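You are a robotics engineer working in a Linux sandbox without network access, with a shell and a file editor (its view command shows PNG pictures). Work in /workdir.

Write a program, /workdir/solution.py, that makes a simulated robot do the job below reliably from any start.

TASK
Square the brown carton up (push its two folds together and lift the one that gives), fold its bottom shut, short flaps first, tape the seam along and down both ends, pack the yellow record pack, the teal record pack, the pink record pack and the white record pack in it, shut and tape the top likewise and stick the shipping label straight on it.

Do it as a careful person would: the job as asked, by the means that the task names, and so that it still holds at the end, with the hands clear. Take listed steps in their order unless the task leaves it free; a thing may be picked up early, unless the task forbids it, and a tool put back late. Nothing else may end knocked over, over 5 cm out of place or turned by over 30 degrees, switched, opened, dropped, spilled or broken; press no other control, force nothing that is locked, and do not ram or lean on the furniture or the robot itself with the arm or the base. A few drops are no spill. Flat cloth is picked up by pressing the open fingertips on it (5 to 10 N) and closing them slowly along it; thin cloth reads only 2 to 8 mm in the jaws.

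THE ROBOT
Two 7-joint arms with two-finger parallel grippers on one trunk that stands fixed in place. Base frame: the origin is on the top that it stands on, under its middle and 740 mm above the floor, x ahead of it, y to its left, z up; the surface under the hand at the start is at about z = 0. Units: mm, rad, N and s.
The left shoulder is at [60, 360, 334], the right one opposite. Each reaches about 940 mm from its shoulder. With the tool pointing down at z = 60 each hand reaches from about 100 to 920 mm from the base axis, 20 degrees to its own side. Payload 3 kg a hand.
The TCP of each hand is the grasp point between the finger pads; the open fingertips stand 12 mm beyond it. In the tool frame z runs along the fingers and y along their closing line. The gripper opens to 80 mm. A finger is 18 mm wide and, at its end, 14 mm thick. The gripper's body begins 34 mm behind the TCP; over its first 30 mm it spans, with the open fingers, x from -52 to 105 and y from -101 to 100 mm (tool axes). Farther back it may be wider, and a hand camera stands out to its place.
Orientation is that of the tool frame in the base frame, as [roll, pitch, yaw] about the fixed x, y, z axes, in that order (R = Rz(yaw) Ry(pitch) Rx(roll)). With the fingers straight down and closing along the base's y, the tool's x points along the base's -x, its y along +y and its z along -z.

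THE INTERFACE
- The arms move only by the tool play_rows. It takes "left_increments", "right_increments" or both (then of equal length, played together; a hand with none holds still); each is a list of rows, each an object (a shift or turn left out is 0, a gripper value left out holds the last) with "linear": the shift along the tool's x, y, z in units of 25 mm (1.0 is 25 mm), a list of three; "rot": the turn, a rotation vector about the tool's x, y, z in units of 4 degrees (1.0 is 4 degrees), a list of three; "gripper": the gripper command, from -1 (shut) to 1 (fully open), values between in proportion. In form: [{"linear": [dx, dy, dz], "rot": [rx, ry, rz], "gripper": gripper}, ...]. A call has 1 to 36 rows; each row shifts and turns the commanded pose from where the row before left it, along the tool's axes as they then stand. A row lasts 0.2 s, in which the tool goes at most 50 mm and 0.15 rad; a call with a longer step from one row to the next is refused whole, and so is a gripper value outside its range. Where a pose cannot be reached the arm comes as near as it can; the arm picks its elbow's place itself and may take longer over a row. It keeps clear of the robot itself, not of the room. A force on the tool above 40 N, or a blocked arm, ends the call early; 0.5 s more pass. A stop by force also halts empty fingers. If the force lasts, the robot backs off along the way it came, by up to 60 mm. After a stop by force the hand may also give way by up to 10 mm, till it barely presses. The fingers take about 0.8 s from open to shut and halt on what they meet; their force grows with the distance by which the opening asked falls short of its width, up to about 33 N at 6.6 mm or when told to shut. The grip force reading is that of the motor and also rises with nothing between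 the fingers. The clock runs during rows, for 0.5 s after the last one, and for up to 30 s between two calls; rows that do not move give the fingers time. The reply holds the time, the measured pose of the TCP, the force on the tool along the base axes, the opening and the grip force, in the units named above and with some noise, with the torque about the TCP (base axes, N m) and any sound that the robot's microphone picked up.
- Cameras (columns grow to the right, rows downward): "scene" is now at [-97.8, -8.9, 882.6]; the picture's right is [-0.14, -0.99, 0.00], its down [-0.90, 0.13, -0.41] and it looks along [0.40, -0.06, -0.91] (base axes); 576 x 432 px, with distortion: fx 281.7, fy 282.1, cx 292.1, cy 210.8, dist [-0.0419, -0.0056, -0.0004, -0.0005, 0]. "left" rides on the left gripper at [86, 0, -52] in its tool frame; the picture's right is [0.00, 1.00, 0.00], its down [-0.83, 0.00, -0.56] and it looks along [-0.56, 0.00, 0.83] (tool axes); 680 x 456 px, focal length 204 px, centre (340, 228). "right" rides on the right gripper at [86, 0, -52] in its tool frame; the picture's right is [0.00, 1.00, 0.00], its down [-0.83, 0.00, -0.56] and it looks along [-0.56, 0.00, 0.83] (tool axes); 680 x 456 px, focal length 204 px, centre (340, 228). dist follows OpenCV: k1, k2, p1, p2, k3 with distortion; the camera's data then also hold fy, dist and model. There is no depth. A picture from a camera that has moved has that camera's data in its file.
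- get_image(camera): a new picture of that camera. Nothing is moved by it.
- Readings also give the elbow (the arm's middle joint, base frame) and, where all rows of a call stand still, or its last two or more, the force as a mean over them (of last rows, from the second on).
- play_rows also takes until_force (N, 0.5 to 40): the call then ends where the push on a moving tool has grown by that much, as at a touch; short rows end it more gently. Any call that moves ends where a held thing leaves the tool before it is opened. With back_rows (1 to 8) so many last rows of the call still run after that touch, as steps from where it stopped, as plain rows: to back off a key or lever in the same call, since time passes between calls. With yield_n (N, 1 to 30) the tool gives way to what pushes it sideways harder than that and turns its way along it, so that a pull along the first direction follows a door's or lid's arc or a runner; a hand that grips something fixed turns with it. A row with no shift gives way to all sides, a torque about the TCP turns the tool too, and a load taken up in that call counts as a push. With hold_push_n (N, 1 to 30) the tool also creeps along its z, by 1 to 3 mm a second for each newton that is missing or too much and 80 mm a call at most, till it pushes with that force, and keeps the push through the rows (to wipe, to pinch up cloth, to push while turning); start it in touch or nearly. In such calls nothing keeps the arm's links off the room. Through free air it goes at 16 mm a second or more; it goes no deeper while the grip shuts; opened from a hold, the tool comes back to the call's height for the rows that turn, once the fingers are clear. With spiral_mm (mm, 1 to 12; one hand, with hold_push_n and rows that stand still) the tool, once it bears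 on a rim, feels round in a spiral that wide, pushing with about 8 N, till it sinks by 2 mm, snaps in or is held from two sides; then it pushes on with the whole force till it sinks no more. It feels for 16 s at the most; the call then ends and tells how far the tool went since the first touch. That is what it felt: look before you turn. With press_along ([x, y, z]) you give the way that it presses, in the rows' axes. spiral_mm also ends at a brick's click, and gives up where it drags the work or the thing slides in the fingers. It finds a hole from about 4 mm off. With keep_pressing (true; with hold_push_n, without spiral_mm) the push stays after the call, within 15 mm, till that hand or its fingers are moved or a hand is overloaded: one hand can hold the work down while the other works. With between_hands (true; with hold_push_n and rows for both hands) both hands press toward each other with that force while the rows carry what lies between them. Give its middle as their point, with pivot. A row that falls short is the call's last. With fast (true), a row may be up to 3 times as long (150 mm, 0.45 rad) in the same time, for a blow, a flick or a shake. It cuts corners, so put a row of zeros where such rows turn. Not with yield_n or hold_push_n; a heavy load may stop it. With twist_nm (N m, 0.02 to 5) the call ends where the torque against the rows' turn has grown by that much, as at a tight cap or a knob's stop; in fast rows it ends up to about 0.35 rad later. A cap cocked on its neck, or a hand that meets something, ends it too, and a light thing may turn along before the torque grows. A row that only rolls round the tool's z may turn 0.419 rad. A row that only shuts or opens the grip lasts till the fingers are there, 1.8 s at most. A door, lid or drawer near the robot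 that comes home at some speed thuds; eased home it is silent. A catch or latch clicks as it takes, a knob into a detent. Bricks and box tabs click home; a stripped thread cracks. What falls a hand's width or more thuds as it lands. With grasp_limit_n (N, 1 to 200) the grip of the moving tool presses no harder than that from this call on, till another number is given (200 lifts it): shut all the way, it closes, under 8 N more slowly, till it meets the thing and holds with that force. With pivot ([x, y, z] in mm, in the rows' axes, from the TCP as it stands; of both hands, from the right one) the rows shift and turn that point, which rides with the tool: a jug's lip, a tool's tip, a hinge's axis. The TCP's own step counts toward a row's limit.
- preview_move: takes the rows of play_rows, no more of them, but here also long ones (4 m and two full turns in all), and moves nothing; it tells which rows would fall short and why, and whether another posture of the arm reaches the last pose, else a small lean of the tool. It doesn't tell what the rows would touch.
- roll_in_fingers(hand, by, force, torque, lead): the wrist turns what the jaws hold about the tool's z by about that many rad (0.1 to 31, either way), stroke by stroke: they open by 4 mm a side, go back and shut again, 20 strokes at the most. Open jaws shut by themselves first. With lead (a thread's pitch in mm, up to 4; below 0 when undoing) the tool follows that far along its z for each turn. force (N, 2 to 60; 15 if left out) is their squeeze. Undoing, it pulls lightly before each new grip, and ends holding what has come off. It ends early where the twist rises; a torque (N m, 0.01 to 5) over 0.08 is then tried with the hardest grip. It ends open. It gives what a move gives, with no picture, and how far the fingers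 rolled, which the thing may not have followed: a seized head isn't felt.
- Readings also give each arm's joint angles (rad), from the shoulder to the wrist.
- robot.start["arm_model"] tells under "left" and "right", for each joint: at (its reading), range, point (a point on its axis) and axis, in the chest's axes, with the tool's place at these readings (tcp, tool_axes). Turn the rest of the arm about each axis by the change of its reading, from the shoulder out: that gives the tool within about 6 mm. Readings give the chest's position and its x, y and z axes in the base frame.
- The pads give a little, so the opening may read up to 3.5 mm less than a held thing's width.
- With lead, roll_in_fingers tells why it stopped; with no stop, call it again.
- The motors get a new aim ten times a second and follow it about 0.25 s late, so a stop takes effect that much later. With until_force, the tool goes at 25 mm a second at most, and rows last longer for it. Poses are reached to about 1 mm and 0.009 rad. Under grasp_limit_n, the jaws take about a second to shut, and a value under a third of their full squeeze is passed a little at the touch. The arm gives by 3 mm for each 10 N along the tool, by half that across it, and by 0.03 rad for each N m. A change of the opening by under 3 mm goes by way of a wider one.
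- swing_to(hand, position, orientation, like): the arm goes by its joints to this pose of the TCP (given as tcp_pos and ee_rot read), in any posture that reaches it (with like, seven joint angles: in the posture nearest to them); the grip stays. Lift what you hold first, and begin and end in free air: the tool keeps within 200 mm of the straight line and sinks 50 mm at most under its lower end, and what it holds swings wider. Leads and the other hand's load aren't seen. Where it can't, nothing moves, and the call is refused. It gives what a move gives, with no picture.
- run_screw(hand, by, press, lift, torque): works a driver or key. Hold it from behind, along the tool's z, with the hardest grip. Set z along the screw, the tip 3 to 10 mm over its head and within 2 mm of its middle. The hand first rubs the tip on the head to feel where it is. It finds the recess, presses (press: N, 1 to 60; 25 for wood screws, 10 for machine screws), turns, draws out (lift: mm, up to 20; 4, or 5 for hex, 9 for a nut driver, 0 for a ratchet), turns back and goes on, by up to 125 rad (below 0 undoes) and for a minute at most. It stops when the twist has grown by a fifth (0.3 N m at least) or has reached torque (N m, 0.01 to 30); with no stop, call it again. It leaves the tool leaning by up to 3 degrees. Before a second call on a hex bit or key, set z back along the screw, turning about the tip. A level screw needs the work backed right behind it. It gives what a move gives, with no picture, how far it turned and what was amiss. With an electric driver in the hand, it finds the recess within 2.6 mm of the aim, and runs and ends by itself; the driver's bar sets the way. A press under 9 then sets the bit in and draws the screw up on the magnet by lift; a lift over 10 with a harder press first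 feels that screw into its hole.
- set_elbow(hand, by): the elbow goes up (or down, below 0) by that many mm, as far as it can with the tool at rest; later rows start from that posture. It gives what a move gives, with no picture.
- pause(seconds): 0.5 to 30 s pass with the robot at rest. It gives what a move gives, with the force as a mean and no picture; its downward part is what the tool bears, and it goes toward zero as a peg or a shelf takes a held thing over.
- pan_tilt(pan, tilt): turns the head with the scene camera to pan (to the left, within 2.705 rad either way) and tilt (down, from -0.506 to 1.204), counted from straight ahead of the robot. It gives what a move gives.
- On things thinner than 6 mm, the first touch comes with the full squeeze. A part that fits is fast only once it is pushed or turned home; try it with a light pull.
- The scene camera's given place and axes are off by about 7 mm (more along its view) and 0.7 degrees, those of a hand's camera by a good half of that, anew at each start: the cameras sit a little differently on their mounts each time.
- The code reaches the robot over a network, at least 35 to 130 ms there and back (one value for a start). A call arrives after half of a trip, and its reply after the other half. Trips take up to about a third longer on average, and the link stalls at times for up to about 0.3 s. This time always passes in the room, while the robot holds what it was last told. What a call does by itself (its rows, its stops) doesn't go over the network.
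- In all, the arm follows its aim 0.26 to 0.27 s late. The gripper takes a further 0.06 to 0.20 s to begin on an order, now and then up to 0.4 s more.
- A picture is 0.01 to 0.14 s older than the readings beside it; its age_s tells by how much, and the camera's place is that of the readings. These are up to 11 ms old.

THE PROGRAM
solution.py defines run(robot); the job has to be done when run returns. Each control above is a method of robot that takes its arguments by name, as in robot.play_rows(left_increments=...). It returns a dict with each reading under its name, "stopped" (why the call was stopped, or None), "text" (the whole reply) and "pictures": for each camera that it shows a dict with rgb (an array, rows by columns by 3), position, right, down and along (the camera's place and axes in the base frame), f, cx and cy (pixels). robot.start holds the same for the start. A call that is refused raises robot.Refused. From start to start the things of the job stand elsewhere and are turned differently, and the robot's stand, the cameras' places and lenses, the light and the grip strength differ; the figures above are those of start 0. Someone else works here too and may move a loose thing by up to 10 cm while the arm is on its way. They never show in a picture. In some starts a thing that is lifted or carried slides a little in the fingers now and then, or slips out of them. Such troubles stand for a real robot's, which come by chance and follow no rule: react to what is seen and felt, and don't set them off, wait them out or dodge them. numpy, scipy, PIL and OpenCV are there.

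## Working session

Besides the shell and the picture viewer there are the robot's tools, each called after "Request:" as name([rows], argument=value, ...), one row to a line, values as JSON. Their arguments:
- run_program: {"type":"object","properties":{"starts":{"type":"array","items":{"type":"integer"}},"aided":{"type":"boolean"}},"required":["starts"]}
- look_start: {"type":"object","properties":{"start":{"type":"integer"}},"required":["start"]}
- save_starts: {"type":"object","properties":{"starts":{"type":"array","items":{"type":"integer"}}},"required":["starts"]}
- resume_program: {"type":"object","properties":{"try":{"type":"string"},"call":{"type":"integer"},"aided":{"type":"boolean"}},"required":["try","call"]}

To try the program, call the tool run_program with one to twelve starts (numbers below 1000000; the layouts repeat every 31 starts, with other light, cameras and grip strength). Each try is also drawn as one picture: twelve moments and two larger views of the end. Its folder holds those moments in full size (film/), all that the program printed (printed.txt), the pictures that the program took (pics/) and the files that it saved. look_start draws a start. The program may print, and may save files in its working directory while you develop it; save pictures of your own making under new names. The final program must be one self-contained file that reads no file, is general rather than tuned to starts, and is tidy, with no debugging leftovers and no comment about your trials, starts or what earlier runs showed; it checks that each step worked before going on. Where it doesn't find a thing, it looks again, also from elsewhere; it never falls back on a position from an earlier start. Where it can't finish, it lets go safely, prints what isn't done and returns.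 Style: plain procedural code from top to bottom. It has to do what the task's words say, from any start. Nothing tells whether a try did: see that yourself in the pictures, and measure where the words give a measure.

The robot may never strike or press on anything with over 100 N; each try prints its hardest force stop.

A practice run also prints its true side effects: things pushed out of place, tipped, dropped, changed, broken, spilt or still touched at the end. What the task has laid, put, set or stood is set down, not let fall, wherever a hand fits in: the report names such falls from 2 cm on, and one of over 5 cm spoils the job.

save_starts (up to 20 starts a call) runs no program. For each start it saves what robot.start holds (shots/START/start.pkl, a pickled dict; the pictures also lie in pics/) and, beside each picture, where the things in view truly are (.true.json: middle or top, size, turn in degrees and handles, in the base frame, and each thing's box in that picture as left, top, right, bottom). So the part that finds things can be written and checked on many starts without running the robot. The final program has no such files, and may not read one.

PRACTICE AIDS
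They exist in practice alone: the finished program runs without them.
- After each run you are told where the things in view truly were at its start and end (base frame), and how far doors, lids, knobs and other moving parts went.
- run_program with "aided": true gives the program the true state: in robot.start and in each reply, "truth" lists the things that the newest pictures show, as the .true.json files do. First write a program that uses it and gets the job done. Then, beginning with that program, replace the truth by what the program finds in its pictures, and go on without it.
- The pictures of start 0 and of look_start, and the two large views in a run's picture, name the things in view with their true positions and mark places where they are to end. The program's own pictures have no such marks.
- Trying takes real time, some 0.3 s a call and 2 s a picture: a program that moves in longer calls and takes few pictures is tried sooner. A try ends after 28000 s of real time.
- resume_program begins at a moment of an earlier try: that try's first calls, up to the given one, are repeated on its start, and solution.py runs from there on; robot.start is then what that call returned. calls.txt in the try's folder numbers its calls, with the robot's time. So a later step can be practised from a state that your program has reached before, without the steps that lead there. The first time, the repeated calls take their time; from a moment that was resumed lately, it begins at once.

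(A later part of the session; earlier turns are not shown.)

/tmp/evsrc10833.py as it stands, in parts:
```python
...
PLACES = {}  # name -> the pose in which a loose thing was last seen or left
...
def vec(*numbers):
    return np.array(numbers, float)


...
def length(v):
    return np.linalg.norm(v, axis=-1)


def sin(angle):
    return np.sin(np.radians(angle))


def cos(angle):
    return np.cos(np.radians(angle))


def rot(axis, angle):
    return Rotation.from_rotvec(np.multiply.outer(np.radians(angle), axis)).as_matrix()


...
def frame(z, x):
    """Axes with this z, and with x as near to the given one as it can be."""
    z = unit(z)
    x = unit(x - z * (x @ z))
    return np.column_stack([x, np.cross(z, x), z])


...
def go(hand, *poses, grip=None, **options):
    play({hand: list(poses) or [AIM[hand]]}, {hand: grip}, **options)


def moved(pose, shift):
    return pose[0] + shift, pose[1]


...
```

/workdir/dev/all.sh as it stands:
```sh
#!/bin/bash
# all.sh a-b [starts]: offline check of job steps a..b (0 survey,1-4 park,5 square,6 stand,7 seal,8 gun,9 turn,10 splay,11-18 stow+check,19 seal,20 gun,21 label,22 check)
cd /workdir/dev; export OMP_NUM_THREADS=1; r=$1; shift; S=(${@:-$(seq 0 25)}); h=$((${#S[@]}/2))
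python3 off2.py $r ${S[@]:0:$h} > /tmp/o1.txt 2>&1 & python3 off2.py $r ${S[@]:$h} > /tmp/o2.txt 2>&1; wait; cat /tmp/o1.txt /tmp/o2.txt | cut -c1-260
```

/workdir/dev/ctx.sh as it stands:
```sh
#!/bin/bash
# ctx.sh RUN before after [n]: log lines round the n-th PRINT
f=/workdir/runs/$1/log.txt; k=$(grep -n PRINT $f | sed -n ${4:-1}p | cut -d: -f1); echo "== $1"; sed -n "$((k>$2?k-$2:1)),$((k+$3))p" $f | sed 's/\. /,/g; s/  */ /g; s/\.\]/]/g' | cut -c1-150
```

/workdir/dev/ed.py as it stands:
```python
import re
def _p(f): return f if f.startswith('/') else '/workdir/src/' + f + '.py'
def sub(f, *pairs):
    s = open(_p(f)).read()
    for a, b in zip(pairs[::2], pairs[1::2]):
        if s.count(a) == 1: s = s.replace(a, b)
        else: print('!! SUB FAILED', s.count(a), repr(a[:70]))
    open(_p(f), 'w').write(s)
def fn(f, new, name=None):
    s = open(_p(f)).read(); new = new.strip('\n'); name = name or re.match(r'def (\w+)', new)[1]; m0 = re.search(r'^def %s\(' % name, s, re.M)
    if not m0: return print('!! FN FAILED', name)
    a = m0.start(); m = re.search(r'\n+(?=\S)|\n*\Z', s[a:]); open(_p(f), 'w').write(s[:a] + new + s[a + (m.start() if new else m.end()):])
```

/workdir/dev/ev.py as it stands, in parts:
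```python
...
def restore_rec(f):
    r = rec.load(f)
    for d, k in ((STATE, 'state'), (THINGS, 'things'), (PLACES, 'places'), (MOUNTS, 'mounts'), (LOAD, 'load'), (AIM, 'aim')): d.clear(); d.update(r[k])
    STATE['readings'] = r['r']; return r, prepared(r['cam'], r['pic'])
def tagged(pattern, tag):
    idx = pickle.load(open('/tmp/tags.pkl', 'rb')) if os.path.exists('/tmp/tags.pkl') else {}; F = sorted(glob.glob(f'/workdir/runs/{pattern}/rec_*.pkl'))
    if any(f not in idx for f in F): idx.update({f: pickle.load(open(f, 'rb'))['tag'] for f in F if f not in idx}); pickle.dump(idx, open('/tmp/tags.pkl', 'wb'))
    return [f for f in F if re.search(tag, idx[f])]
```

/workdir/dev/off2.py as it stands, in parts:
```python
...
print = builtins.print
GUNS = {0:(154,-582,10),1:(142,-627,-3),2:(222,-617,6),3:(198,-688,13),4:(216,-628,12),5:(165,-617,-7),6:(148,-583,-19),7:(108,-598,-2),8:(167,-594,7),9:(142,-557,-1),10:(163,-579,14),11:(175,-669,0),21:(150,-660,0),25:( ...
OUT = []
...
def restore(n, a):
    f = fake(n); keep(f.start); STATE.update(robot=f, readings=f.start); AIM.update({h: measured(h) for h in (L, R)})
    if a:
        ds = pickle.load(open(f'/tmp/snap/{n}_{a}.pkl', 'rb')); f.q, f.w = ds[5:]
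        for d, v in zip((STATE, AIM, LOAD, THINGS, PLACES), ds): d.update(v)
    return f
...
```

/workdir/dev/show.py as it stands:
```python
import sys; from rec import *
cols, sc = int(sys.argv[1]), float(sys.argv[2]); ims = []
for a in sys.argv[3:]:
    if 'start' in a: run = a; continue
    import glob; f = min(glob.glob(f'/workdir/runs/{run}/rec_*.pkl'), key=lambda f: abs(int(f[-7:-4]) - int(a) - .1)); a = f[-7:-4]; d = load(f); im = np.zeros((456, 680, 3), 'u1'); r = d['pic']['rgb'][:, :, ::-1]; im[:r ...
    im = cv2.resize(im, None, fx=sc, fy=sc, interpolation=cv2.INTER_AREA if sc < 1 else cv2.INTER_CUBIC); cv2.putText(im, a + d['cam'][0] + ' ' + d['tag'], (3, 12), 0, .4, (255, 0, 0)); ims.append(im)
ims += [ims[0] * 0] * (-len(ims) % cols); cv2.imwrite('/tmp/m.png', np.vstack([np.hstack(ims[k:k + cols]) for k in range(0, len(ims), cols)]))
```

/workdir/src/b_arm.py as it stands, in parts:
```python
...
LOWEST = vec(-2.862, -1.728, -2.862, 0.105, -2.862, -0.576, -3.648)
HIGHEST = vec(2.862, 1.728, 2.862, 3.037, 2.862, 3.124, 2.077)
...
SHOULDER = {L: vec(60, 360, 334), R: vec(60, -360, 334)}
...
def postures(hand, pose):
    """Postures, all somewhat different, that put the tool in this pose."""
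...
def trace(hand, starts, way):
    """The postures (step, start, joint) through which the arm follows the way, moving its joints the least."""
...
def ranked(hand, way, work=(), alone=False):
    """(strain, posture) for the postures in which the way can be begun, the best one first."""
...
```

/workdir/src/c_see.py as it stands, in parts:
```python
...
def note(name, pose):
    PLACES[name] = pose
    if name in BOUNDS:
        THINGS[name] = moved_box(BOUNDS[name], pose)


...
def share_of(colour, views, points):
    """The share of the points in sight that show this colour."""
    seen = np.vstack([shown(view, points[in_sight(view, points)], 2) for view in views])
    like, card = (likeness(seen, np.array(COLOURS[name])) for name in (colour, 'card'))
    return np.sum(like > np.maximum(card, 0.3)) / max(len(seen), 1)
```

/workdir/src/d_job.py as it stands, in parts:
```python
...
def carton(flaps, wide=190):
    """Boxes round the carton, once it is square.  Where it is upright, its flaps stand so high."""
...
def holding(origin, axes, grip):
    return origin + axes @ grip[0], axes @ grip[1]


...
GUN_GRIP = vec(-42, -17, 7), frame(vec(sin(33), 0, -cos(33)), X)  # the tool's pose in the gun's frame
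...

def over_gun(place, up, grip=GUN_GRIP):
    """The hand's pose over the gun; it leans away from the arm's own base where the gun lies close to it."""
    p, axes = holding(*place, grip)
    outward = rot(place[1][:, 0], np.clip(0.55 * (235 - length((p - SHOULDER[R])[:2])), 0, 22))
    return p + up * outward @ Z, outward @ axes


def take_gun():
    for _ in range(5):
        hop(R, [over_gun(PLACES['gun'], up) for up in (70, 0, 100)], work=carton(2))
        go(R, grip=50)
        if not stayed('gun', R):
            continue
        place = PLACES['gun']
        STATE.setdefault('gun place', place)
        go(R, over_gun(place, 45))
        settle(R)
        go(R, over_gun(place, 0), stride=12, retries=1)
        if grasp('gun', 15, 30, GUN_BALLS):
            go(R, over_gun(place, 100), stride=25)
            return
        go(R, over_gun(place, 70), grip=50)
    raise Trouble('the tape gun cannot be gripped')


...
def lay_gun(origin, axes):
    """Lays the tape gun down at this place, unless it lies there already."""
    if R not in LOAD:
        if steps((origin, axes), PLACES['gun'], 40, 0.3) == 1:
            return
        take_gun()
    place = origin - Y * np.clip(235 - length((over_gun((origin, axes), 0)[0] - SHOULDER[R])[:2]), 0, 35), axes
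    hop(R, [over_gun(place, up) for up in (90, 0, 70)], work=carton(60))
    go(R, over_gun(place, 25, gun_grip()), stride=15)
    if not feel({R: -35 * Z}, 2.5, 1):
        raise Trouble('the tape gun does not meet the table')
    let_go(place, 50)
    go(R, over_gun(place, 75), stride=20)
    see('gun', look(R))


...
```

View /tmp/m.png

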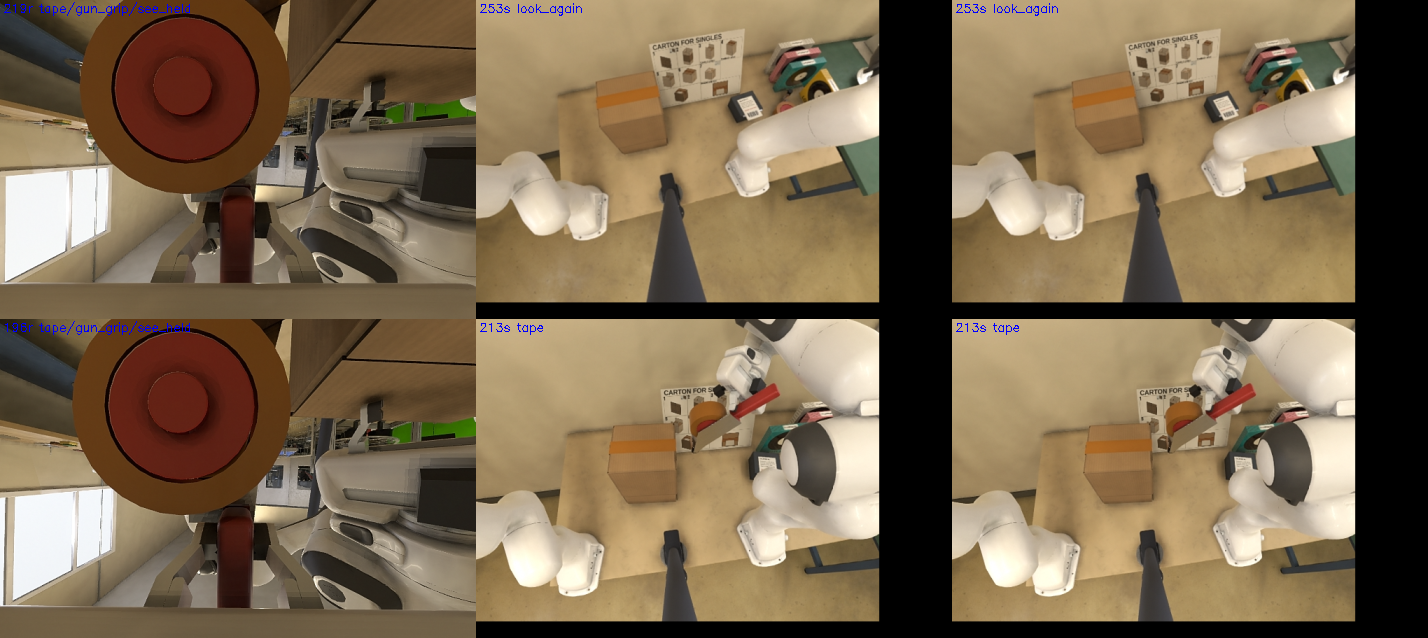

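```bash
cd /workdir/dev; cat ev.py | head -60; cat rec.py
```

```text
import sys, pickle, json, time, types, glob, os
import rec
src = lambda *n: '\n'.join(open('/workdir/src/%s.py' % k).read() for k in n)
open('/tmp/evsrc%d.py' % os.getpid(), 'w').write(src('a_base', 'b_arm', 'c_see', 'd_job'))
exec(compile(src('a_base', 'b_arm', 'c_see', 'd_job'), '/tmp/evsrc%d.py' % os.getpid(), 'exec'))
z = open('/workdir/src/z_dev.py').read(); exec(z[z.index('def true_upright'):z.index('def dev_look')])
np.set_printoptions(legacy="1.25", precision=1, suppress=True, linewidth=200)
M0 = dict(MOUNTS)
def begin(s):
    d = pickle.load(open(f'/workdir/shots/{s}/start.pkl', 'rb')); STATE.clear(); THINGS.clear(); LOAD.clear(); MOUNTS.update(M0)
    STATE.update(robot=types.SimpleNamespace(start=d), readings=d); T = {}
    for c in CAMERAS: T.update({t['name']: t for t in json.load(open(f'/workdir/shots/{s}/pics/000_{c}.true.json'))['things']})
    return d, T
def draw(view, parts, pose, im=None, reach=5):
    im = view['rgb'][:, :, ::-1].copy() if im is None else im
    edges = placed(np.vstack([e for e, _ in parts]), pose); ch, out, off, cl, _ = matches(view, edges, [moved_box(b, pose) for _, b in parts if b], reach)
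    for r, c, k in zip(*pixels(view, edges[ch, 0]), cl): cv2.circle(im, (int(c), int(r)), 1, (0, 255, 0) if k > .5 else (0, 255, 255) if k > .25 else (255, 0, 255), -1)
    return im
def masked(view):
    im = view['rgb'][:, :, ::-1].copy(); m = np.repeat(np.repeat(np.isfinite(view['past robot']), 4, 0), 4, 1); im[m] = im[m] * (1, .75, .6); return im
def montage(ims, cols, sc=1, f='/tmp/m.png'):
    out = []
    for r in ims:
        im = np.zeros((456, 680, 3), 'u1'); im[:r.shape[0], :r.shape[1]] = r; out.append(cv2.resize(im[:400], None, fx=sc, fy=sc, interpolation=cv2.INTER_AREA))
    out += [out[0] * 0] * (-len(out) % cols); cv2.imwrite(f, np.vstack([np.hstack(out[k:k + cols]) for k in range(0, len(out), cols)]))
def survey_views(run):
    d, T = begin(int(run.split('start')[1]))
    for c in (L, R): see_fingers(prepared(c, d['pictures'][c]))
    V = [prepared(c, d['pictures'][c]) for c in CAMERAS]
    for f in rec.files(run)[:3]:
        r = rec.load(f); STATE['readings'] = r['r']; V.append(prepared(r['cam'], r['pic'])); T.update(r['truth'])
    return V, T
def tpose(t, z=0, dy=0): return vec(*t['centre'][:2], z), rot(Z, t['yaw'] + dy)
def fit_at(name, shape, views, pose, own=(), sp=(.5, .5, .3), leeway=8):
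    for view in views:
        mount(view, MOUNTS['error']); view['free'] = np.minimum(view['past robot'], first_hit(view['eye'], view['rays'], [b for n, b in THINGS.items() if n != name]))
    e, s = np.reshape(own, (-1, 2)).T
    return fit(shape, lambda v: (pose[0] + vec(*v[:2], 0), rot(Z, v[2]) @ pose[1]), np.hstack([0, 0, 0, e]), (*sp, *s), views, leeway)
def colour_samples(C, views, parts, pose):
    for view in views:
        edges = placed(np.vstack([e for e, _ in parts]), pose); ch, out, off, cl, pitch = matches(view, edges, [moved_box(b, pose) for _, b in parts if b], 5)
        seen = shown(view, edges[ch, 0] - 3 * pitch[:, None] * out, 1.2 * pitch)
        for c, s in zip(edges[ch, 4], seen): C.setdefault(next(n for n in COLOURS if np.allclose(COLOURS[n][0], c)), []).append(s)
def colour_report(C):
    for n, a in C.items(): print(n, len(a), *[np.percentile(np.array(a)[:, k], (10, 50, 90)).round(2).tolist() for k in range(3)])
def restore_rec(f):
    r = rec.load(f)
    for d, k in ((STATE, 'state'), (THINGS, 'things'), (PLACES, 'places'), (MOUNTS, 'mounts'), (LOAD, 'load'), (AIM, 'aim')): d.clear(); d.update(r[k])
    STATE['readings'] = r['r']; return r, prepared(r['cam'], r['pic'])
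def tagged(pattern, tag):
    idx = pickle.load(open('/tmp/tags.pkl', 'rb')) if os.path.exists('/tmp/tags.pkl') else {}; F = sorted(glob.glob(f'/workdir/runs/{pattern}/rec_*.pkl'))
    if any(f not in idx for f in F): idx.update({f: pickle.load(open(f, 'rb'))['tag'] for f in F if f not in idx}); pickle.dump(idx, open('/tmp/tags.pkl', 'wb'))
    return [f for f in F if re.search(tag, idx[f])]
import pickle, glob, cv2, numpy as np
def load(f):
    d = pickle.load(open(f, 'rb')); p = d['pic']; p['rgb'] = cv2.imdecode(p['rgb'], 1); d['file'] = f
    for k in ('position', 'right', 'down', 'along'): p[k] = np.array(p[k], float)
    return d
def files(run): return sorted(glob.glob(f'/workdir/runs/{run}/rec_*.pkl'))
def index(run): return [(f[-7:-4], *[pickle.load(open(f, 'rb'))[k] for k in ('cam', 'tag')]) for f in files(run)]
```

```bash
cd /workdir/dev; head -14 ../runs/067_start82/log.txt | cut -c1-130; ./ctx.sh 067_start82 22 3; grep -n "gun" ../runs/067_start8[2457]/log.txt | grep see | awk -F: '{print $1,$3}' | sort -u -k1,1; grep -n "feeder\|take_label" ../runs/067_start75/log.txt | sed 's/\. /,/g; s/  */ /g' | cut -c1-150 | head -50
```

```text
    see#3 table [ 300. -182.] -0 sh26 [-0. -2. -0.]
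    see#10 leaflet [ 512. -169.] -88 sh56 [212.  11.   2.]
    see#10 gun [ 180. -508.] -4 sh48 [-120. -328.   -4.]
    see#10 carton [ 211. -202.] -90 sh34 [-89. -22.  -0.]
    see#10 yellow [ 84. 123.] -95 sh41 [-216.  303.   -5.]
    see#10 teal [211. 142.] -85 sh43 [-89. 322.   5.]
    see#10 pink [305. 130.] -102 sh41 [  5. 310. -12.]
    see#10 feeder [ 412. -483.] 161 sh57 [ 112. -303.  -19.]
    see#10 white [408. 189.] -108 sh36 [108. 369. -18.]
    see#10 table [ 298. -179.] -0 sh35 [-2.  1. -0.]
    see#14 white [407. 189.] -108 sh41 [-1. -0. -0.]
#15 50 park.white/take_pack r(407,185,212) F(0,0,0) w48   
    see#16 white [408. 188.] -109 sh38 [ 1. -0. -0.]
#17 51 park.white/take_pack r(409,186,173) F(1,0,0) w48   
== 067_start82
#151 314 shut.ready l(290,187,360) F(0,-1,0) w0 r(308,-87,361) F(1,1,0) w0 
#152 321 shut.fold_short l(296,112,310) F(1,4,5) w0 r(304,-12,310) F(0,-5,6) w0 
#153 324 shut.leave l(291,186,406) F(0,0,0) w0 r(308,-86,407) F(0,-1,0) w0 
 see#156 carton [308, 53] -89 sh42 [ 1, 2,-2, 2,51,-1,-2]
#157 331 shut.over l(243,53,369) F(0,0,0) w80 r(443,-34,380) F(0,1,0) w0 
#158 334 shut.hold l(244,52,308) F(1,0,6) w80 
#159 341 shut.fold_far r(341,-37,313) F(-1,0,4) w0 
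#160 345 shut.spring r(395,-37,379) F(0,0,0) w0 
#161 348 shut.out l(192,4,420) F(0,-1,0) w80 r(438,-38,285) F(0,0,-1) w0 
 see#164 carton [303, 53] -91 sh37 [-5,-1,-2,-1,86,-1,46]
#165 352 shut.brace l(187,6,382) F(0,0,0) w80 r(415,-40,284) F(0,0,0) w0 
#166 360 shut.fold_near l(270,5,313) F(-2,2,9) w80 
#167 362 shut.rise l(224,7,417) F(-1,0,1) w80 r(430,-41,285) F(0,0,0) w0 
#168 364 shut.change l(239,53,414) F(0,0,0) w80 r(429,-40,344) F(0,0,0) w0 
 see#171 carton [307, 53] -90 sh35 [ 4, 1, 1, 0,87,48,45]
#172 372 shut.again r(339,-45,313) F(0,0,5) w0 
 see#175 carton [304, 54] -91 sh31 [-3, 0,-1, 0,90,48,91]
#176 379 shut.press l(303,65,314) F(0,1,7) w80 
#177 381 shut.away r(362,-119,383) F(0,0,0) w0 
#178 383 shut.away/bear_down l(303,65,314) F(-1,0,8) w80 
 see#181 carton [314, 59] -98 sh30 [10, 5,-6, 0,90,90,91]
 COST inf tape/take_gun/hop
PRINT Trouble in shutting and taping the bottom: no posture of the arms reaches there
#182 387 retreat r(376,-151,442) F(0,0,0) w0 
#183 389 retreat l(290,54,386) F(0,0,1) w80 
 see#189 carton [308, 53] -98 sh40 [-5,-6,-1,-0,90,90,90]
../runs/067_start82/log.txt     see#10 gun [ 180. -508.] -4 sh48 [-120. -328.   -4.]
../runs/067_start85/log.txt     see#11 gun [ 133. -636.] -7 sh58 [-167. -456.   -7.]
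../runs/067_start87/log.txt     see#11 gun [ 157. -599.] -2 sh56 [-143. -419.   -2.]
8: see#10 feeder [ 414,-424.] 164 sh54 [ 114,-244, -16.]
302: see#406 feeder [ 415,-424.] 164 sh50 [1,0,0.]
303:#407 903 take_label r(352,-472,84) F(0,0,0) w46 
304: see#408 feeder [ 414,-425.] 165 sh39 [-1,-1, 1.]
305:#409 905 take_label r(353,-474,84) F(0,0,0) w46 
306:#410 906 take_label/settle r(352,-473,84) F(0,-1,0) w46 
307:#411 907 take_label r(360,-444,72) F(1,0,0) w46 
308:#412 909 take_label r(360,-445,92) F(0,1,0) w0 
309:#413 911 take_label r(359,-444,183) F(0,-1,0) w0 
311: see#417 feeder [ 415,-426.] 164 sh30 [ 1,-1,-0.]
312: REFUSED take_label/search/from_above/hop it found no way there; nothing moved
313: see#423 feeder [ 415,-425.] 165 sh35 [ 115,-245, -15.]
314: see#427 feeder [ 415,-426.] 164 sh30 [ 0,-1,-0.]
315:#428 935 take_label r(352,-474,83) F(1,0,0) w47 
316: see#429 feeder [ 410,-420.] 163 sh14 [-6, 6,-1.]
317:PRINT Trouble in taking the label: the feeder is not seen
321: see#438 feeder [ 408,-490.] 136 sh32 [ -8,-64,-29.]
322: COST 0.62 take_label/hop
323: REFUSED take_label/hop it found no way there; nothing moved
324:#439 954 take_label/hop r(316,-516,182) F(0,0,1) w47 
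325: see#441 feeder [ 415,-425.] 164 sh26 [ 7,65,29.]
326: see#444 feeder [ 415,-423.] 164 sh30 [ 115,-243, -16.]
327: see#447 feeder [ 408,-490.] 136 sh26 [ 108,-310, -44.]
328: see#450 feeder [ 408,-490.] 135 sh30 [ 108,-310, -45.]
329: see#454 feeder [ 415,-425.] 164 sh34 [ 115,-245, -16.]
330: see#459 feeder [ 408,-490.] 135 sh32 [ -7,-65,-28.]
331: COST 0.71 take_label/hop
332: REFUSED take_label/hop it found no way there; nothing moved
333:#461 1002 take_label/hop r(317,-517,182) F(1,0,0) w47 
334: see#463 feeder [ 415,-425.] 164 sh26 [ 7,65,29.]
335: see#466 feeder [ 415,-423.] 164 sh30 [ 115,-243, -16.]
336: see#469 feeder [ 415,-424.] 164 sh25 [ 115,-244, -16.]
337: see#472 feeder [ 408,-489.] 135 sh30 [ 108,-309, -45.]
338: see#476 feeder [ 415,-425.] 165 sh33 [ 115,-245, -15.]
339: see#480 feeder [ 416,-426.] 165 sh39 [ 116,-246, -15.]
340:PRINT Trouble in taking the label: the label does not come off the feeder
344: see#491 feeder [ 408,-490.] 136 sh32 [ -8,-64,-30.]
345: COST 0.61 take_label/hop
346: REFUSED take_label/hop it found no way there; nothing moved
347:#492 1061 take_label/hop r(317,-516,182) F(0,-1,0) w47 
348: see#494 feeder [ 415,-425.] 165 sh27 [ 7,65,29.]
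349: see#497 feeder [ 415,-424.] 164 sh29 [ 115,-244, -16.]
350: see#500 feeder [ 408,-490.] 136 sh26 [ 108,-310, -44.]
351: see#503 feeder [ 408,-490.] 136 sh30 [ 108,-310, -44.]
352: see#507 feeder [ 415,-425.] 164 sh33 [ 115,-245, -16.]
353: see#511 feeder [ 416,-425.] 163 sh39 [ 116,-245, -17.]
354: see#517 feeder [ 408,-490.] 135 sh33 [ -8,-65,-28.]
355: COST 0.72 take_label/hop
356: REFUSED take_label/hop it found no way there; nothing moved
357:#519 1121 take_label/hop r(317,-516,182) F(0,-1,0) w47 
```

```bash
cd /workdir/dev; sed -n 310p ../runs/067_start75/log.txt; grep -h "share.*white" ../runs/067_start*/log.txt | awk '{printf "%s ", $3}'; python3 show.py 3 0.7 067_start75 405 408 414 416 417 438
```

```text
    share#414 white 0.35
0.54 0.68 0.03 0.54 0.70 0.19 0.52 0.69 0.00 0.53 0.68 0.08 0.54 0.71 0.35 0.54 0.71 0.01 0.53 0.67 0.01 0.52 0.69 0.03 0.53 0.69 0.08 
```

View /tmp/m.png

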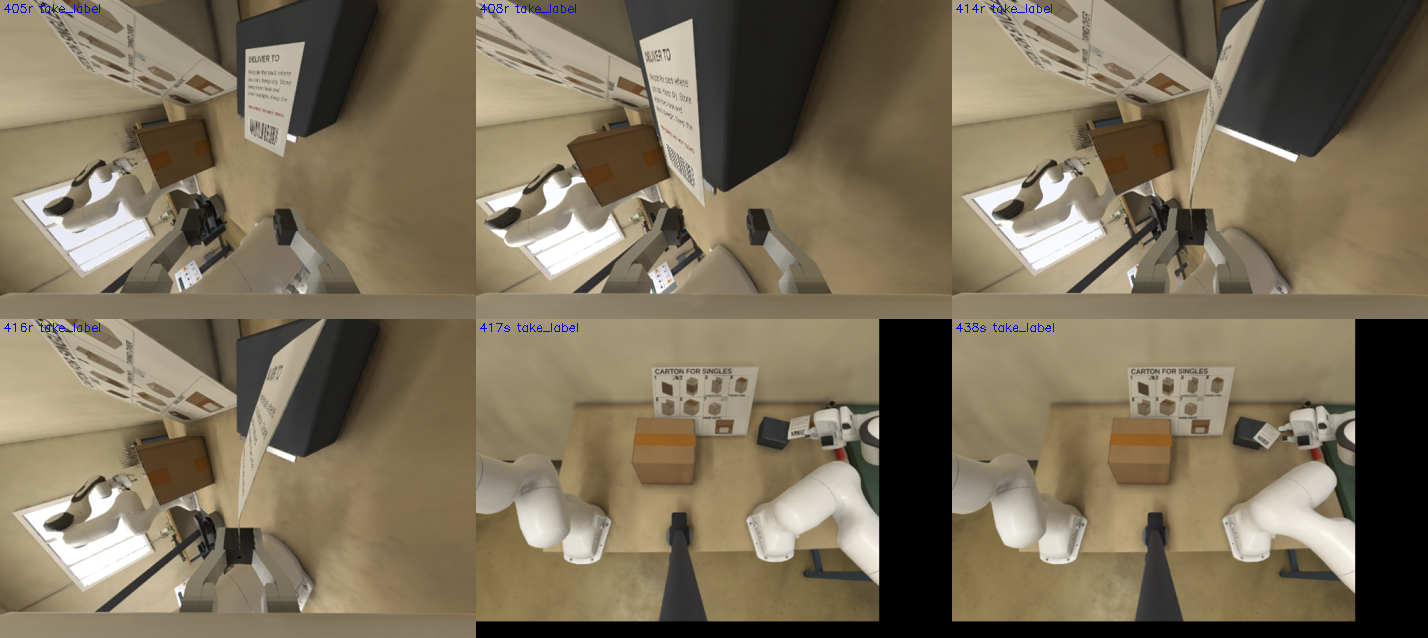

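```bash
cd /workdir/dev; cat > /tmp/t3.py <<'E'
from ev import *
for f in tagged('067*','^take_label$'):
    if '75' in f.split('/')[-2] and int(f[-7:-4])>417: continue
    r,v=restore_rec(f); m,Q=PLACES['feeder']
    face=np.array([(x,y,0) for x in range(-50,11,5) for y in range(-30,31,5)])
    print(f[-14:-12],f[-7:-4],r['cam'][0],'%.2f'%share_of('slate',[v],m+face@Q.T),end=' | ')
E
cat > /tmp/t4.py <<'E'
import sys; sys.argv=["x"]
exec(open('/workdir/dev/off2.py').read())
np.set_printoptions(precision=2)
f=restore(20,5)
for g in ((180,-508,-4),(153,-514,-2),(145,-534,9)):
    place=vec(*g[:2],29),rot(Z,g[2]); note('gun',place)
    for pitch in (33,23,10,0):
      s=''
      for roll in (0,10,16,22,26):
        p,axes=holding(*place,(GUN_GRIP[0],frame(vec(sin(pitch),0,-cos(pitch)),X))); o=rot(place[1][:,0],roll)
        way=[(p+up*o@Z,o@axes) for up in (70,0,100)]
        s+=' r%d:%s c%.1f'%(roll,[len(postures(R,w)) for w in way],min(99,ranked(R,way)[0][0]))
      print(g,pitch,s)
E
export OMP_NUM_THREADS=1; PYTHONPATH=. python3 /tmp/t3.py > /tmp/a.txt & python3 /tmp/t4.py; wait; cat /tmp/a.txt
```

```text
(180, -508, -4) 33  r0:[12, 20, 18] c2.9 r10:[19, 36, 9] c0.9 r16:[12, 27, 0] c1.6 r22:[0, 21, 8] c99.0 r26:[9, 28, 17] c99.0
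(180, -508, -4) 23  r0:[10, 28, 17] c3.6 r10:[26, 43, 12] c0.6 r16:[14, 32, 0] c1.6 r22:[0, 23, 8] c99.0 r26:[12, 25, 20] c99.0
(180, -508, -4) 10  r0:[26, 34, 21] c99.0 r10:[33, 41, 14] c0.6 r16:[12, 32, 0] c3.0 r22:[12, 20, 16] c1.1 r26:[20, 26, 31] c1.8
(180, -508, -4) 0  r0:[28, 25, 18] c99.0 r10:[18, 41, 0] c1.2 r16:[0, 29, 0] c99.0 r22:[16, 32, 20] c0.7 r26:[28, 25, 42] c0.5
(153, -514, -2) 33  r0:[20, 20, 16] c1.2 r10:[12, 24, 0] c1.5 r16:[0, 19, 0] c99.0 r22:[8, 29, 13] c2.1 r26:[22, 29, 38] c1.5
(153, -514, -2) 23  r0:[19, 35, 33] c1.3 r10:[17, 37, 2] c1.0 r16:[3, 27, 0] c3.7 r22:[10, 23, 16] c0.8 r26:[18, 23, 34] c0.7
(153, -514, -2) 10  r0:[33, 34, 23] c99.0 r10:[25, 39, 3] c1.0 r16:[3, 28, 0] c4.6 r22:[10, 24, 14] c0.8 r26:[22, 21, 43] c0.7
(153, -514, -2) 0  r0:[21, 24, 20] c99.0 r10:[17, 38, 0] c1.6 r16:[0, 30, 2] c99.0 r22:[18, 31, 19] c0.6 r26:[28, 20, 42] c0.5
(145, -534, 9) 33  r0:[15, 25, 2] c1.0 r10:[6, 47, 9] c0.8 r16:[31, 47, 34] c0.9 r22:[50, 43, 49] c0.7 r26:[38, 43, 48] c1.3
(145, -534, 9) 23  r0:[24, 38, 11] c0.5 r10:[4, 33, 4] c3.9 r16:[20, 34, 26] c1.2 r22:[50, 40, 45] c0.4 r26:[42, 41, 47] c0.6
(145, -534, 9) 10  r0:[36, 52, 25] c0.6 r10:[14, 32, 0] c2.4 r16:[12, 34, 16] c0.5 r22:[48, 30, 45] c0.3 r26:[50, 42, 47] c0.3
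(145, -534, 9) 0  r0:[24, 36, 16] c99.0 r10:[12, 35, 0] c2.5 r16:[12, 35, 14] c0.5 r22:[44, 22, 41] c0.3 r26:[48, 40, 43] c0.4Traceback (most recent call last):
  File "/tmp/t3.py", line 1, in <module>
    from ev import *
  File "/workdir/dev/ev.py", line 2, in <module>
    import rec
  File "/workdir/dev/rec.py", line 1, in <module>
    import pickle, glob, cv2, numpy as np
ModuleNotFoundError: No module named 'cv2'
```

```bash
cd /workdir/dev; cat > /tmp/e.py <<'E'
import sys; sys.path.insert(0,'/workdir/dev')
from ed import *
fn('d_job','''
def over_gun(place, up, grip=GUN_GRIP):
    """The hand's pose over the gun; it leans and keeps away from the arm's own base where the gun lies close to it."""
    p, axes = holding(*place, grip)
    close = np.clip((235 - length((p - SHOULDER[R])[:2])) / 40, 0, 1)
    outward = rot(place[1][:, 0], 22 * close)
    return p + outward @ (up * Z - 0.6 * close * max(up - 30, 0) * place[1][:, 1]), outward @ axes
''')
sub('d_job','''for up in (70, 0, 100)], work=carton(2))''','''for up in (70, 30, 0, 30, 100)], work=carton(2))''',
'''        go(R, over_gun(place, 45))
''','''        go(R, over_gun(place, 35))
''','''            go(R, over_gun(place, 100), stride=25)''','''            go(R, over_gun(place, 30), over_gun(place, 100), stride=25)''',
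'''for up in (90, 0, 70)], work''','''for up in (90, 30, 0, 30, 70)], work''',
'''    go(R, over_gun(place, 75), stride=20)''','''    go(R, over_gun(place, 30), over_gun(place, 75), stride=20)''')
sub('/workdir/dev/off2.py','19:(149,-540,-6)}','19:(149,-540,-6),20:(180,-508,-4),23:(135,-638,-7)}')
E
python3 /tmp/e.py; sed -i '1i import sys; sys.path.insert(0,"/workdir/dev")' /tmp/t3.py; export OMP_NUM_THREADS=1; python3 /tmp/t3.py; echo; ./all.sh 0-8 20 18 14 19 9 7
```

```text
62 427 r 0.00 | 62 428 s 0.00 | 62 430 r 0.00 | 62 436 r 0.99 | 64 427 r 0.00 | 64 428 s 0.00 | 64 430 r 0.00 | 64 436 r 0.99 | 66 418 r 0.03 | 66 419 s 0.00 | 66 421 r 0.01 | 66 427 r 1.00 | 73 413 r 0.00 | 73 414 s 0.00 | 73 416 r 0.00 | 73 422 r 0.97 | 75 405 r 0.00 | 75 406 s 0.00 | 75 408 r 0.00 | 75 414 r 0.98 | 75 416 r 0.37 | 75 417 s 1.00 | 78 417 r 0.00 | 78 418 s 0.00 | 78 420 r 0.00 | 78 426 r 1.00 | 80 417 r 0.00 | 80 418 s 0.00 | 80 420 r 0.00 | 80 426 r 1.00 | 85 416 r 0.00 | 85 417 s 0.00 | 85 419 r 0.00 | 85 425 r 0.99 | 87 424 r 0.00 | 87 425 s 0.00 | 87 427 r 0.00 | 87 433 r 0.96 | 
20 t387 cpu13 tape/take_gun/hop:c1.65 put_gun_back/lay_gun/hop:c1.19 | tape:limr=0 tape:r-gun=2 put_gun_back:limr=1
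18 t372 cpu11 tape/take_gun/hop:c2.41 put_gun_back/lay_gun/hop:c1.03 | tape:limr=-2 tape:r-gun=2 put_gun_back:limr=2
14 t368 cpu12 put_gun_back/lay_gun/hop:c0.82 | put_gun_back:limr=4
9 t382 cpu13 tape/take_gun/hop:c0.81 |
7 t377 cpu13 stand_up/carry/hop_both:c1.48 | stand_up:r-leaflet=6
```

```bash
cd /workdir/dev; cat > /tmp/t4.py <<'E'
import sys; A=sys.argv[1:]; sys.argv=["x"]
exec(open('/workdir/dev/off2.py').read())
np.set_printoptions(precision=2)
for n in map(int,A):
  f=restore(n,5)
  for dy in (0,-35):
    place=moved(PLACES['gun'],dy*Y); note('gun',place)
    for roll in (0,8,15,22):
      s=''
      for sl in (-.6,0,.6,1.2):
        p,axes=holding(*place,GUN_GRIP); o=rot(place[1][:,0],roll)
        way=[(p+o@(up*Z-sl*max(up-25,0)*place[1][:,1]),o@axes) for up in (65,25,0,25,80)]
        c,q=ranked(R,way)[0]
        if q is None: s+='   none      '; continue
        T=trace(R,q,way)[:,0]; S=np.minimum(T-LOWEST,HIGHEST-T).min(0)
        s+='  %4.1f j%d %4.2f'%(min(99,c),S.argmin()+1,S.min())
      print(n,dy,roll,s,q)
E
export OMP_NUM_THREADS=1; python3 /tmp/t4.py 20 14 > /tmp/a.txt & python3 /tmp/t4.py 18 9; wait; cat /tmp/a.txt; grep "gun" ../runs/067_start80/log.txt | grep -v see | cut -c1-170 | head -24
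```

```text
18 0 0    7.8 j4 0.06   1.1 j4 0.14   1.1 j6 0.15   1.1 j6 0.12 [-0.03 -0.77 -1.77  2.75  2.64 -0.4  -1.3 ]
18 0 8    2.2 j6 0.08   0.8 j6 0.08   0.9 j6 0.06   1.2 j6 0.03 [ 0.15 -0.79 -1.92  2.63  2.72 -0.49 -1.32]
18 0 15    1.7 j6 0.00   1.8 j5 -0.00   2.2 j6 -0.02   3.8 j4 -0.05 [ 0.17  1.57 -1.45  2.93  1.71  2.17  0.5 ]
18 0 22    none         1.1 j4 0.04   2.3 j4 -0.01   1.7 j2 0.00 [ 0.1   1.7  -1.41  2.83  1.69  2.32  0.53]
18 -35 0    0.9 j4 0.15   0.4 j6 0.15   0.5 j6 0.12   0.5 j6 0.10 [ 0.09 -0.77 -1.85  2.63  2.72 -0.42 -1.37]
18 -35 8    0.7 j6 0.07   0.7 j6 0.05   1.0 j6 0.02   1.4 j6 0.00 [ 0.27 -0.78 -2.01  2.51  2.83 -0.53 -1.42]
18 -35 15    none         1.4 j4 0.06   0.6 j4 0.06   0.6 j4 0.07 [ 0.06  1.36 -1.48  2.82  1.61  1.97  0.5 ]
18 -35 22   68.0 j4 0.09   0.6 j4 0.15   0.6 j4 0.15   0.6 j4 0.14 [-0.11  0.8  -1.41  2.74  1.31  1.5   0.6 ]
9 0 0    0.7 j6 0.14   0.5 j6 0.11   0.5 j5 0.10   0.6 j6 0.06 [ 0.1  -0.78 -1.88  2.59  2.73 -0.46 -1.42]
9 0 8    0.9 j6 0.03   1.2 j6 0.01   1.0 j4 0.02   0.9 j4 0.02 [ 0.09  1.4  -1.52  2.88  1.68  1.97  0.43]
9 0 15    1.1 j4 0.02   0.5 j4 0.11   0.5 j4 0.11   0.5 j4 0.11 [-0.04  0.84 -1.49  2.79  1.38  1.49  0.5 ]
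9 0 22    0.6 j4 0.14   0.6 j4 0.18   0.6 j4 0.17   0.6 j4 0.17 [-0.22  0.63 -1.36  2.72  1.2   1.35  0.63]
9 -35 0    0.5 j6 0.11   0.5 j6 0.10   0.5 j4 0.07   0.5 j4 0.07 [ 0.14  0.55 -1.67  2.88  1.44  1.14  0.38]
9 -35 8    1.0 j4 0.02   0.4 j2 0.11   0.4 j4 0.14   0.4 j4 0.13 [-0.04  0.65 -1.52  2.78  1.37  1.29  0.48]
9 -35 15    0.6 j4 0.06   0.5 j4 0.12   0.4 j4 0.19   0.4 j4 0.17 [-0.46  0.21 -1.16  2.73  1.01  0.95  0.73]
9 -35 22    0.6 j4 0.22   0.6 j4 0.25   0.6 j4 0.23   0.6 j4 0.21 [-1.35  0.17 -0.31  2.67  0.78  0.92  0.93]
20 0 0   20.0 j4 -0.02   1.9 j4 0.06   2.4 j5 -0.01   2.2 j5 0.01 [ 0.03 -0.68 -1.8   2.78  2.83 -0.3  -1.42]
20 0 8    1.7 j4 0.09   0.7 j6 0.15   0.7 j5 0.10   0.8 j6 0.10 [ 0.18 -0.77 -1.88  2.68  2.72 -0.42 -1.22]
20 0 15    0.9 j5 0.07   0.8 j6 0.07   1.0 j6 0.04   1.2 j5 0.02 [-2.82  0.8   1.11  2.57  2.83 -0.5  -1.3 ]
20 0 22    2.2 j5 -0.02   none         2.0 j4 -0.01   2.1 j4 -0.01 [ 0.19  1.5  -1.43  2.88  1.68  2.14  0.63]
20 -35 0    1.7 j4 0.08   0.5 j4 0.19   0.4 j6 0.19   0.4 j6 0.16 [ 0.11 -0.76 -1.77  2.7   2.62 -0.35 -1.15]
20 -35 8    0.5 j6 0.14   0.5 j6 0.09   0.5 j5 0.08   0.7 j6 0.05 [ 0.26 -0.81 -1.92  2.57  2.71 -0.47 -1.2 ]
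20 -35 15    0.8 j6 0.05   1.1 j6 0.02   0.9 j4 0.03   1.3 j4 0.01 [ 0.17  1.29 -1.49  2.87  1.66  1.9   0.6 ]
20 -35 22    1.3 j4 0.02   0.8 j4 0.08   0.7 j4 0.10   0.7 j4 0.10 [ 0.01  0.9  -1.44  2.78  1.42  1.58  0.65]
14 0 0    1.1 j5 0.08   0.6 j6 0.07   0.7 j6 0.05   1.0 j6 0.02 [ 0.18 -0.79 -1.9   2.59  2.73 -0.51 -1.52]
14 0 8    1.7 j5 -0.00   none         1.1 j4 0.02   0.9 j4 0.03 [ 0.17  1.48 -1.51  2.88  1.65  2.06  0.33]
14 0 15    0.9 j4 0.03   0.5 j4 0.11   0.5 j4 0.11   0.8 j4 0.11 [ 0.08  1.23 -1.49  2.79  1.48  1.85  0.38]
14 0 22    0.7 j2 0.10   0.6 j4 0.18   0.6 j4 0.17   0.6 j4 0.17 [-0.08  0.77 -1.39  2.72  1.21  1.46  0.53]
14 -35 0    0.6 j6 0.06   0.8 j6 0.04   0.5 j4 0.06   0.7 j4 0.05 [ 0.16  1.38 -1.54  2.88  1.7   1.94  0.28]
14 -35 8    0.9 j4 0.02   0.4 j4 0.12   0.4 j4 0.13   0.4 j4 0.13 [ 0.04  0.78 -1.53  2.78  1.36  1.42  0.38]
14 -35 15    0.9 j4 0.03   0.5 j4 0.21   0.4 j4 0.19   0.4 j4 0.19 [-0.1   0.64 -1.41  2.71  1.21  1.32  0.5 ]
14 -35 22    0.6 j2 0.18   0.6 j4 0.25   0.6 j4 0.22   0.6 j4 0.20 [-1.15  0.17 -0.43  2.68  0.73  0.94  0.88]
  COST 0.98 tape/take_gun/hop
#184 388 tape/take_gun r(109,-555,101) F(0,0,0) w50   
#186 389 tape/take_gun r(110,-545,78) F(0,0,0) w50   
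#187 390 tape/take_gun/settle r(110,-546,77) F(0,0,-1) w50   
#188 391 tape/take_gun r(110,-533,44) F(1,0,-1) w50   {'right hand out of reach, approached as far as the arm can': 'row 4 (row 4: the arm would meet the rob'}
#189 393 tape/take_gun/grasp r(109,-534,46) F(0,-1,4) w27   
#190 394 tape/take_gun r(107,-566,129) F(0,1,-4) w22   
  COST 0.52 put_gun_back/lay_gun/hop
  REFUSED put_gun_back/lay_gun/hop it found no way there; nothing moved
  REFUSED put_gun_back/lay_gun/hop it found no way there; nothing moved
#214 462 put_gun_back/lay_gun/hop r(166,-448,648) F(0,0,-3) w22   
  REFUSED put_gun_back/lay_gun/hop it found no way there; nothing moved
  REFUSED put_gun_back/lay_gun/hop it found no way there; nothing moved
#220 471 put_gun_back/lay_gun r(108,-570,71) F(0,0,-4) w22   
#221 476 put_gun_back/lay_gun/feel r(108,-569,54) F(-1,0,-4) w22  touch 
#222 477 put_gun_back/lay_gun/let_go r(108,-569,54) F(0,0,0) w50   
#223 479 put_gun_back/lay_gun r(110,-581,109) F(0,0,-1) w50   
  COST 0.59 tape/take_gun/hop
#375 808 tape/take_gun r(108,-582,104) F(0,0,0) w50   
#377 809 tape/take_gun r(109,-577,80) F(0,0,0) w50   
#378 810 tape/take_gun/settle r(108,-577,80) F(0,0,0) w50   
#379 811 tape/take_gun r(108,-567,38) F(1,1,4) w50   
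#380 813 tape/take_gun/grasp r(106,-568,39) F(0,-2,7) w22   
#381 814 tape/take_gun r(107,-588,134) F(0,-1,-5) w22   
```

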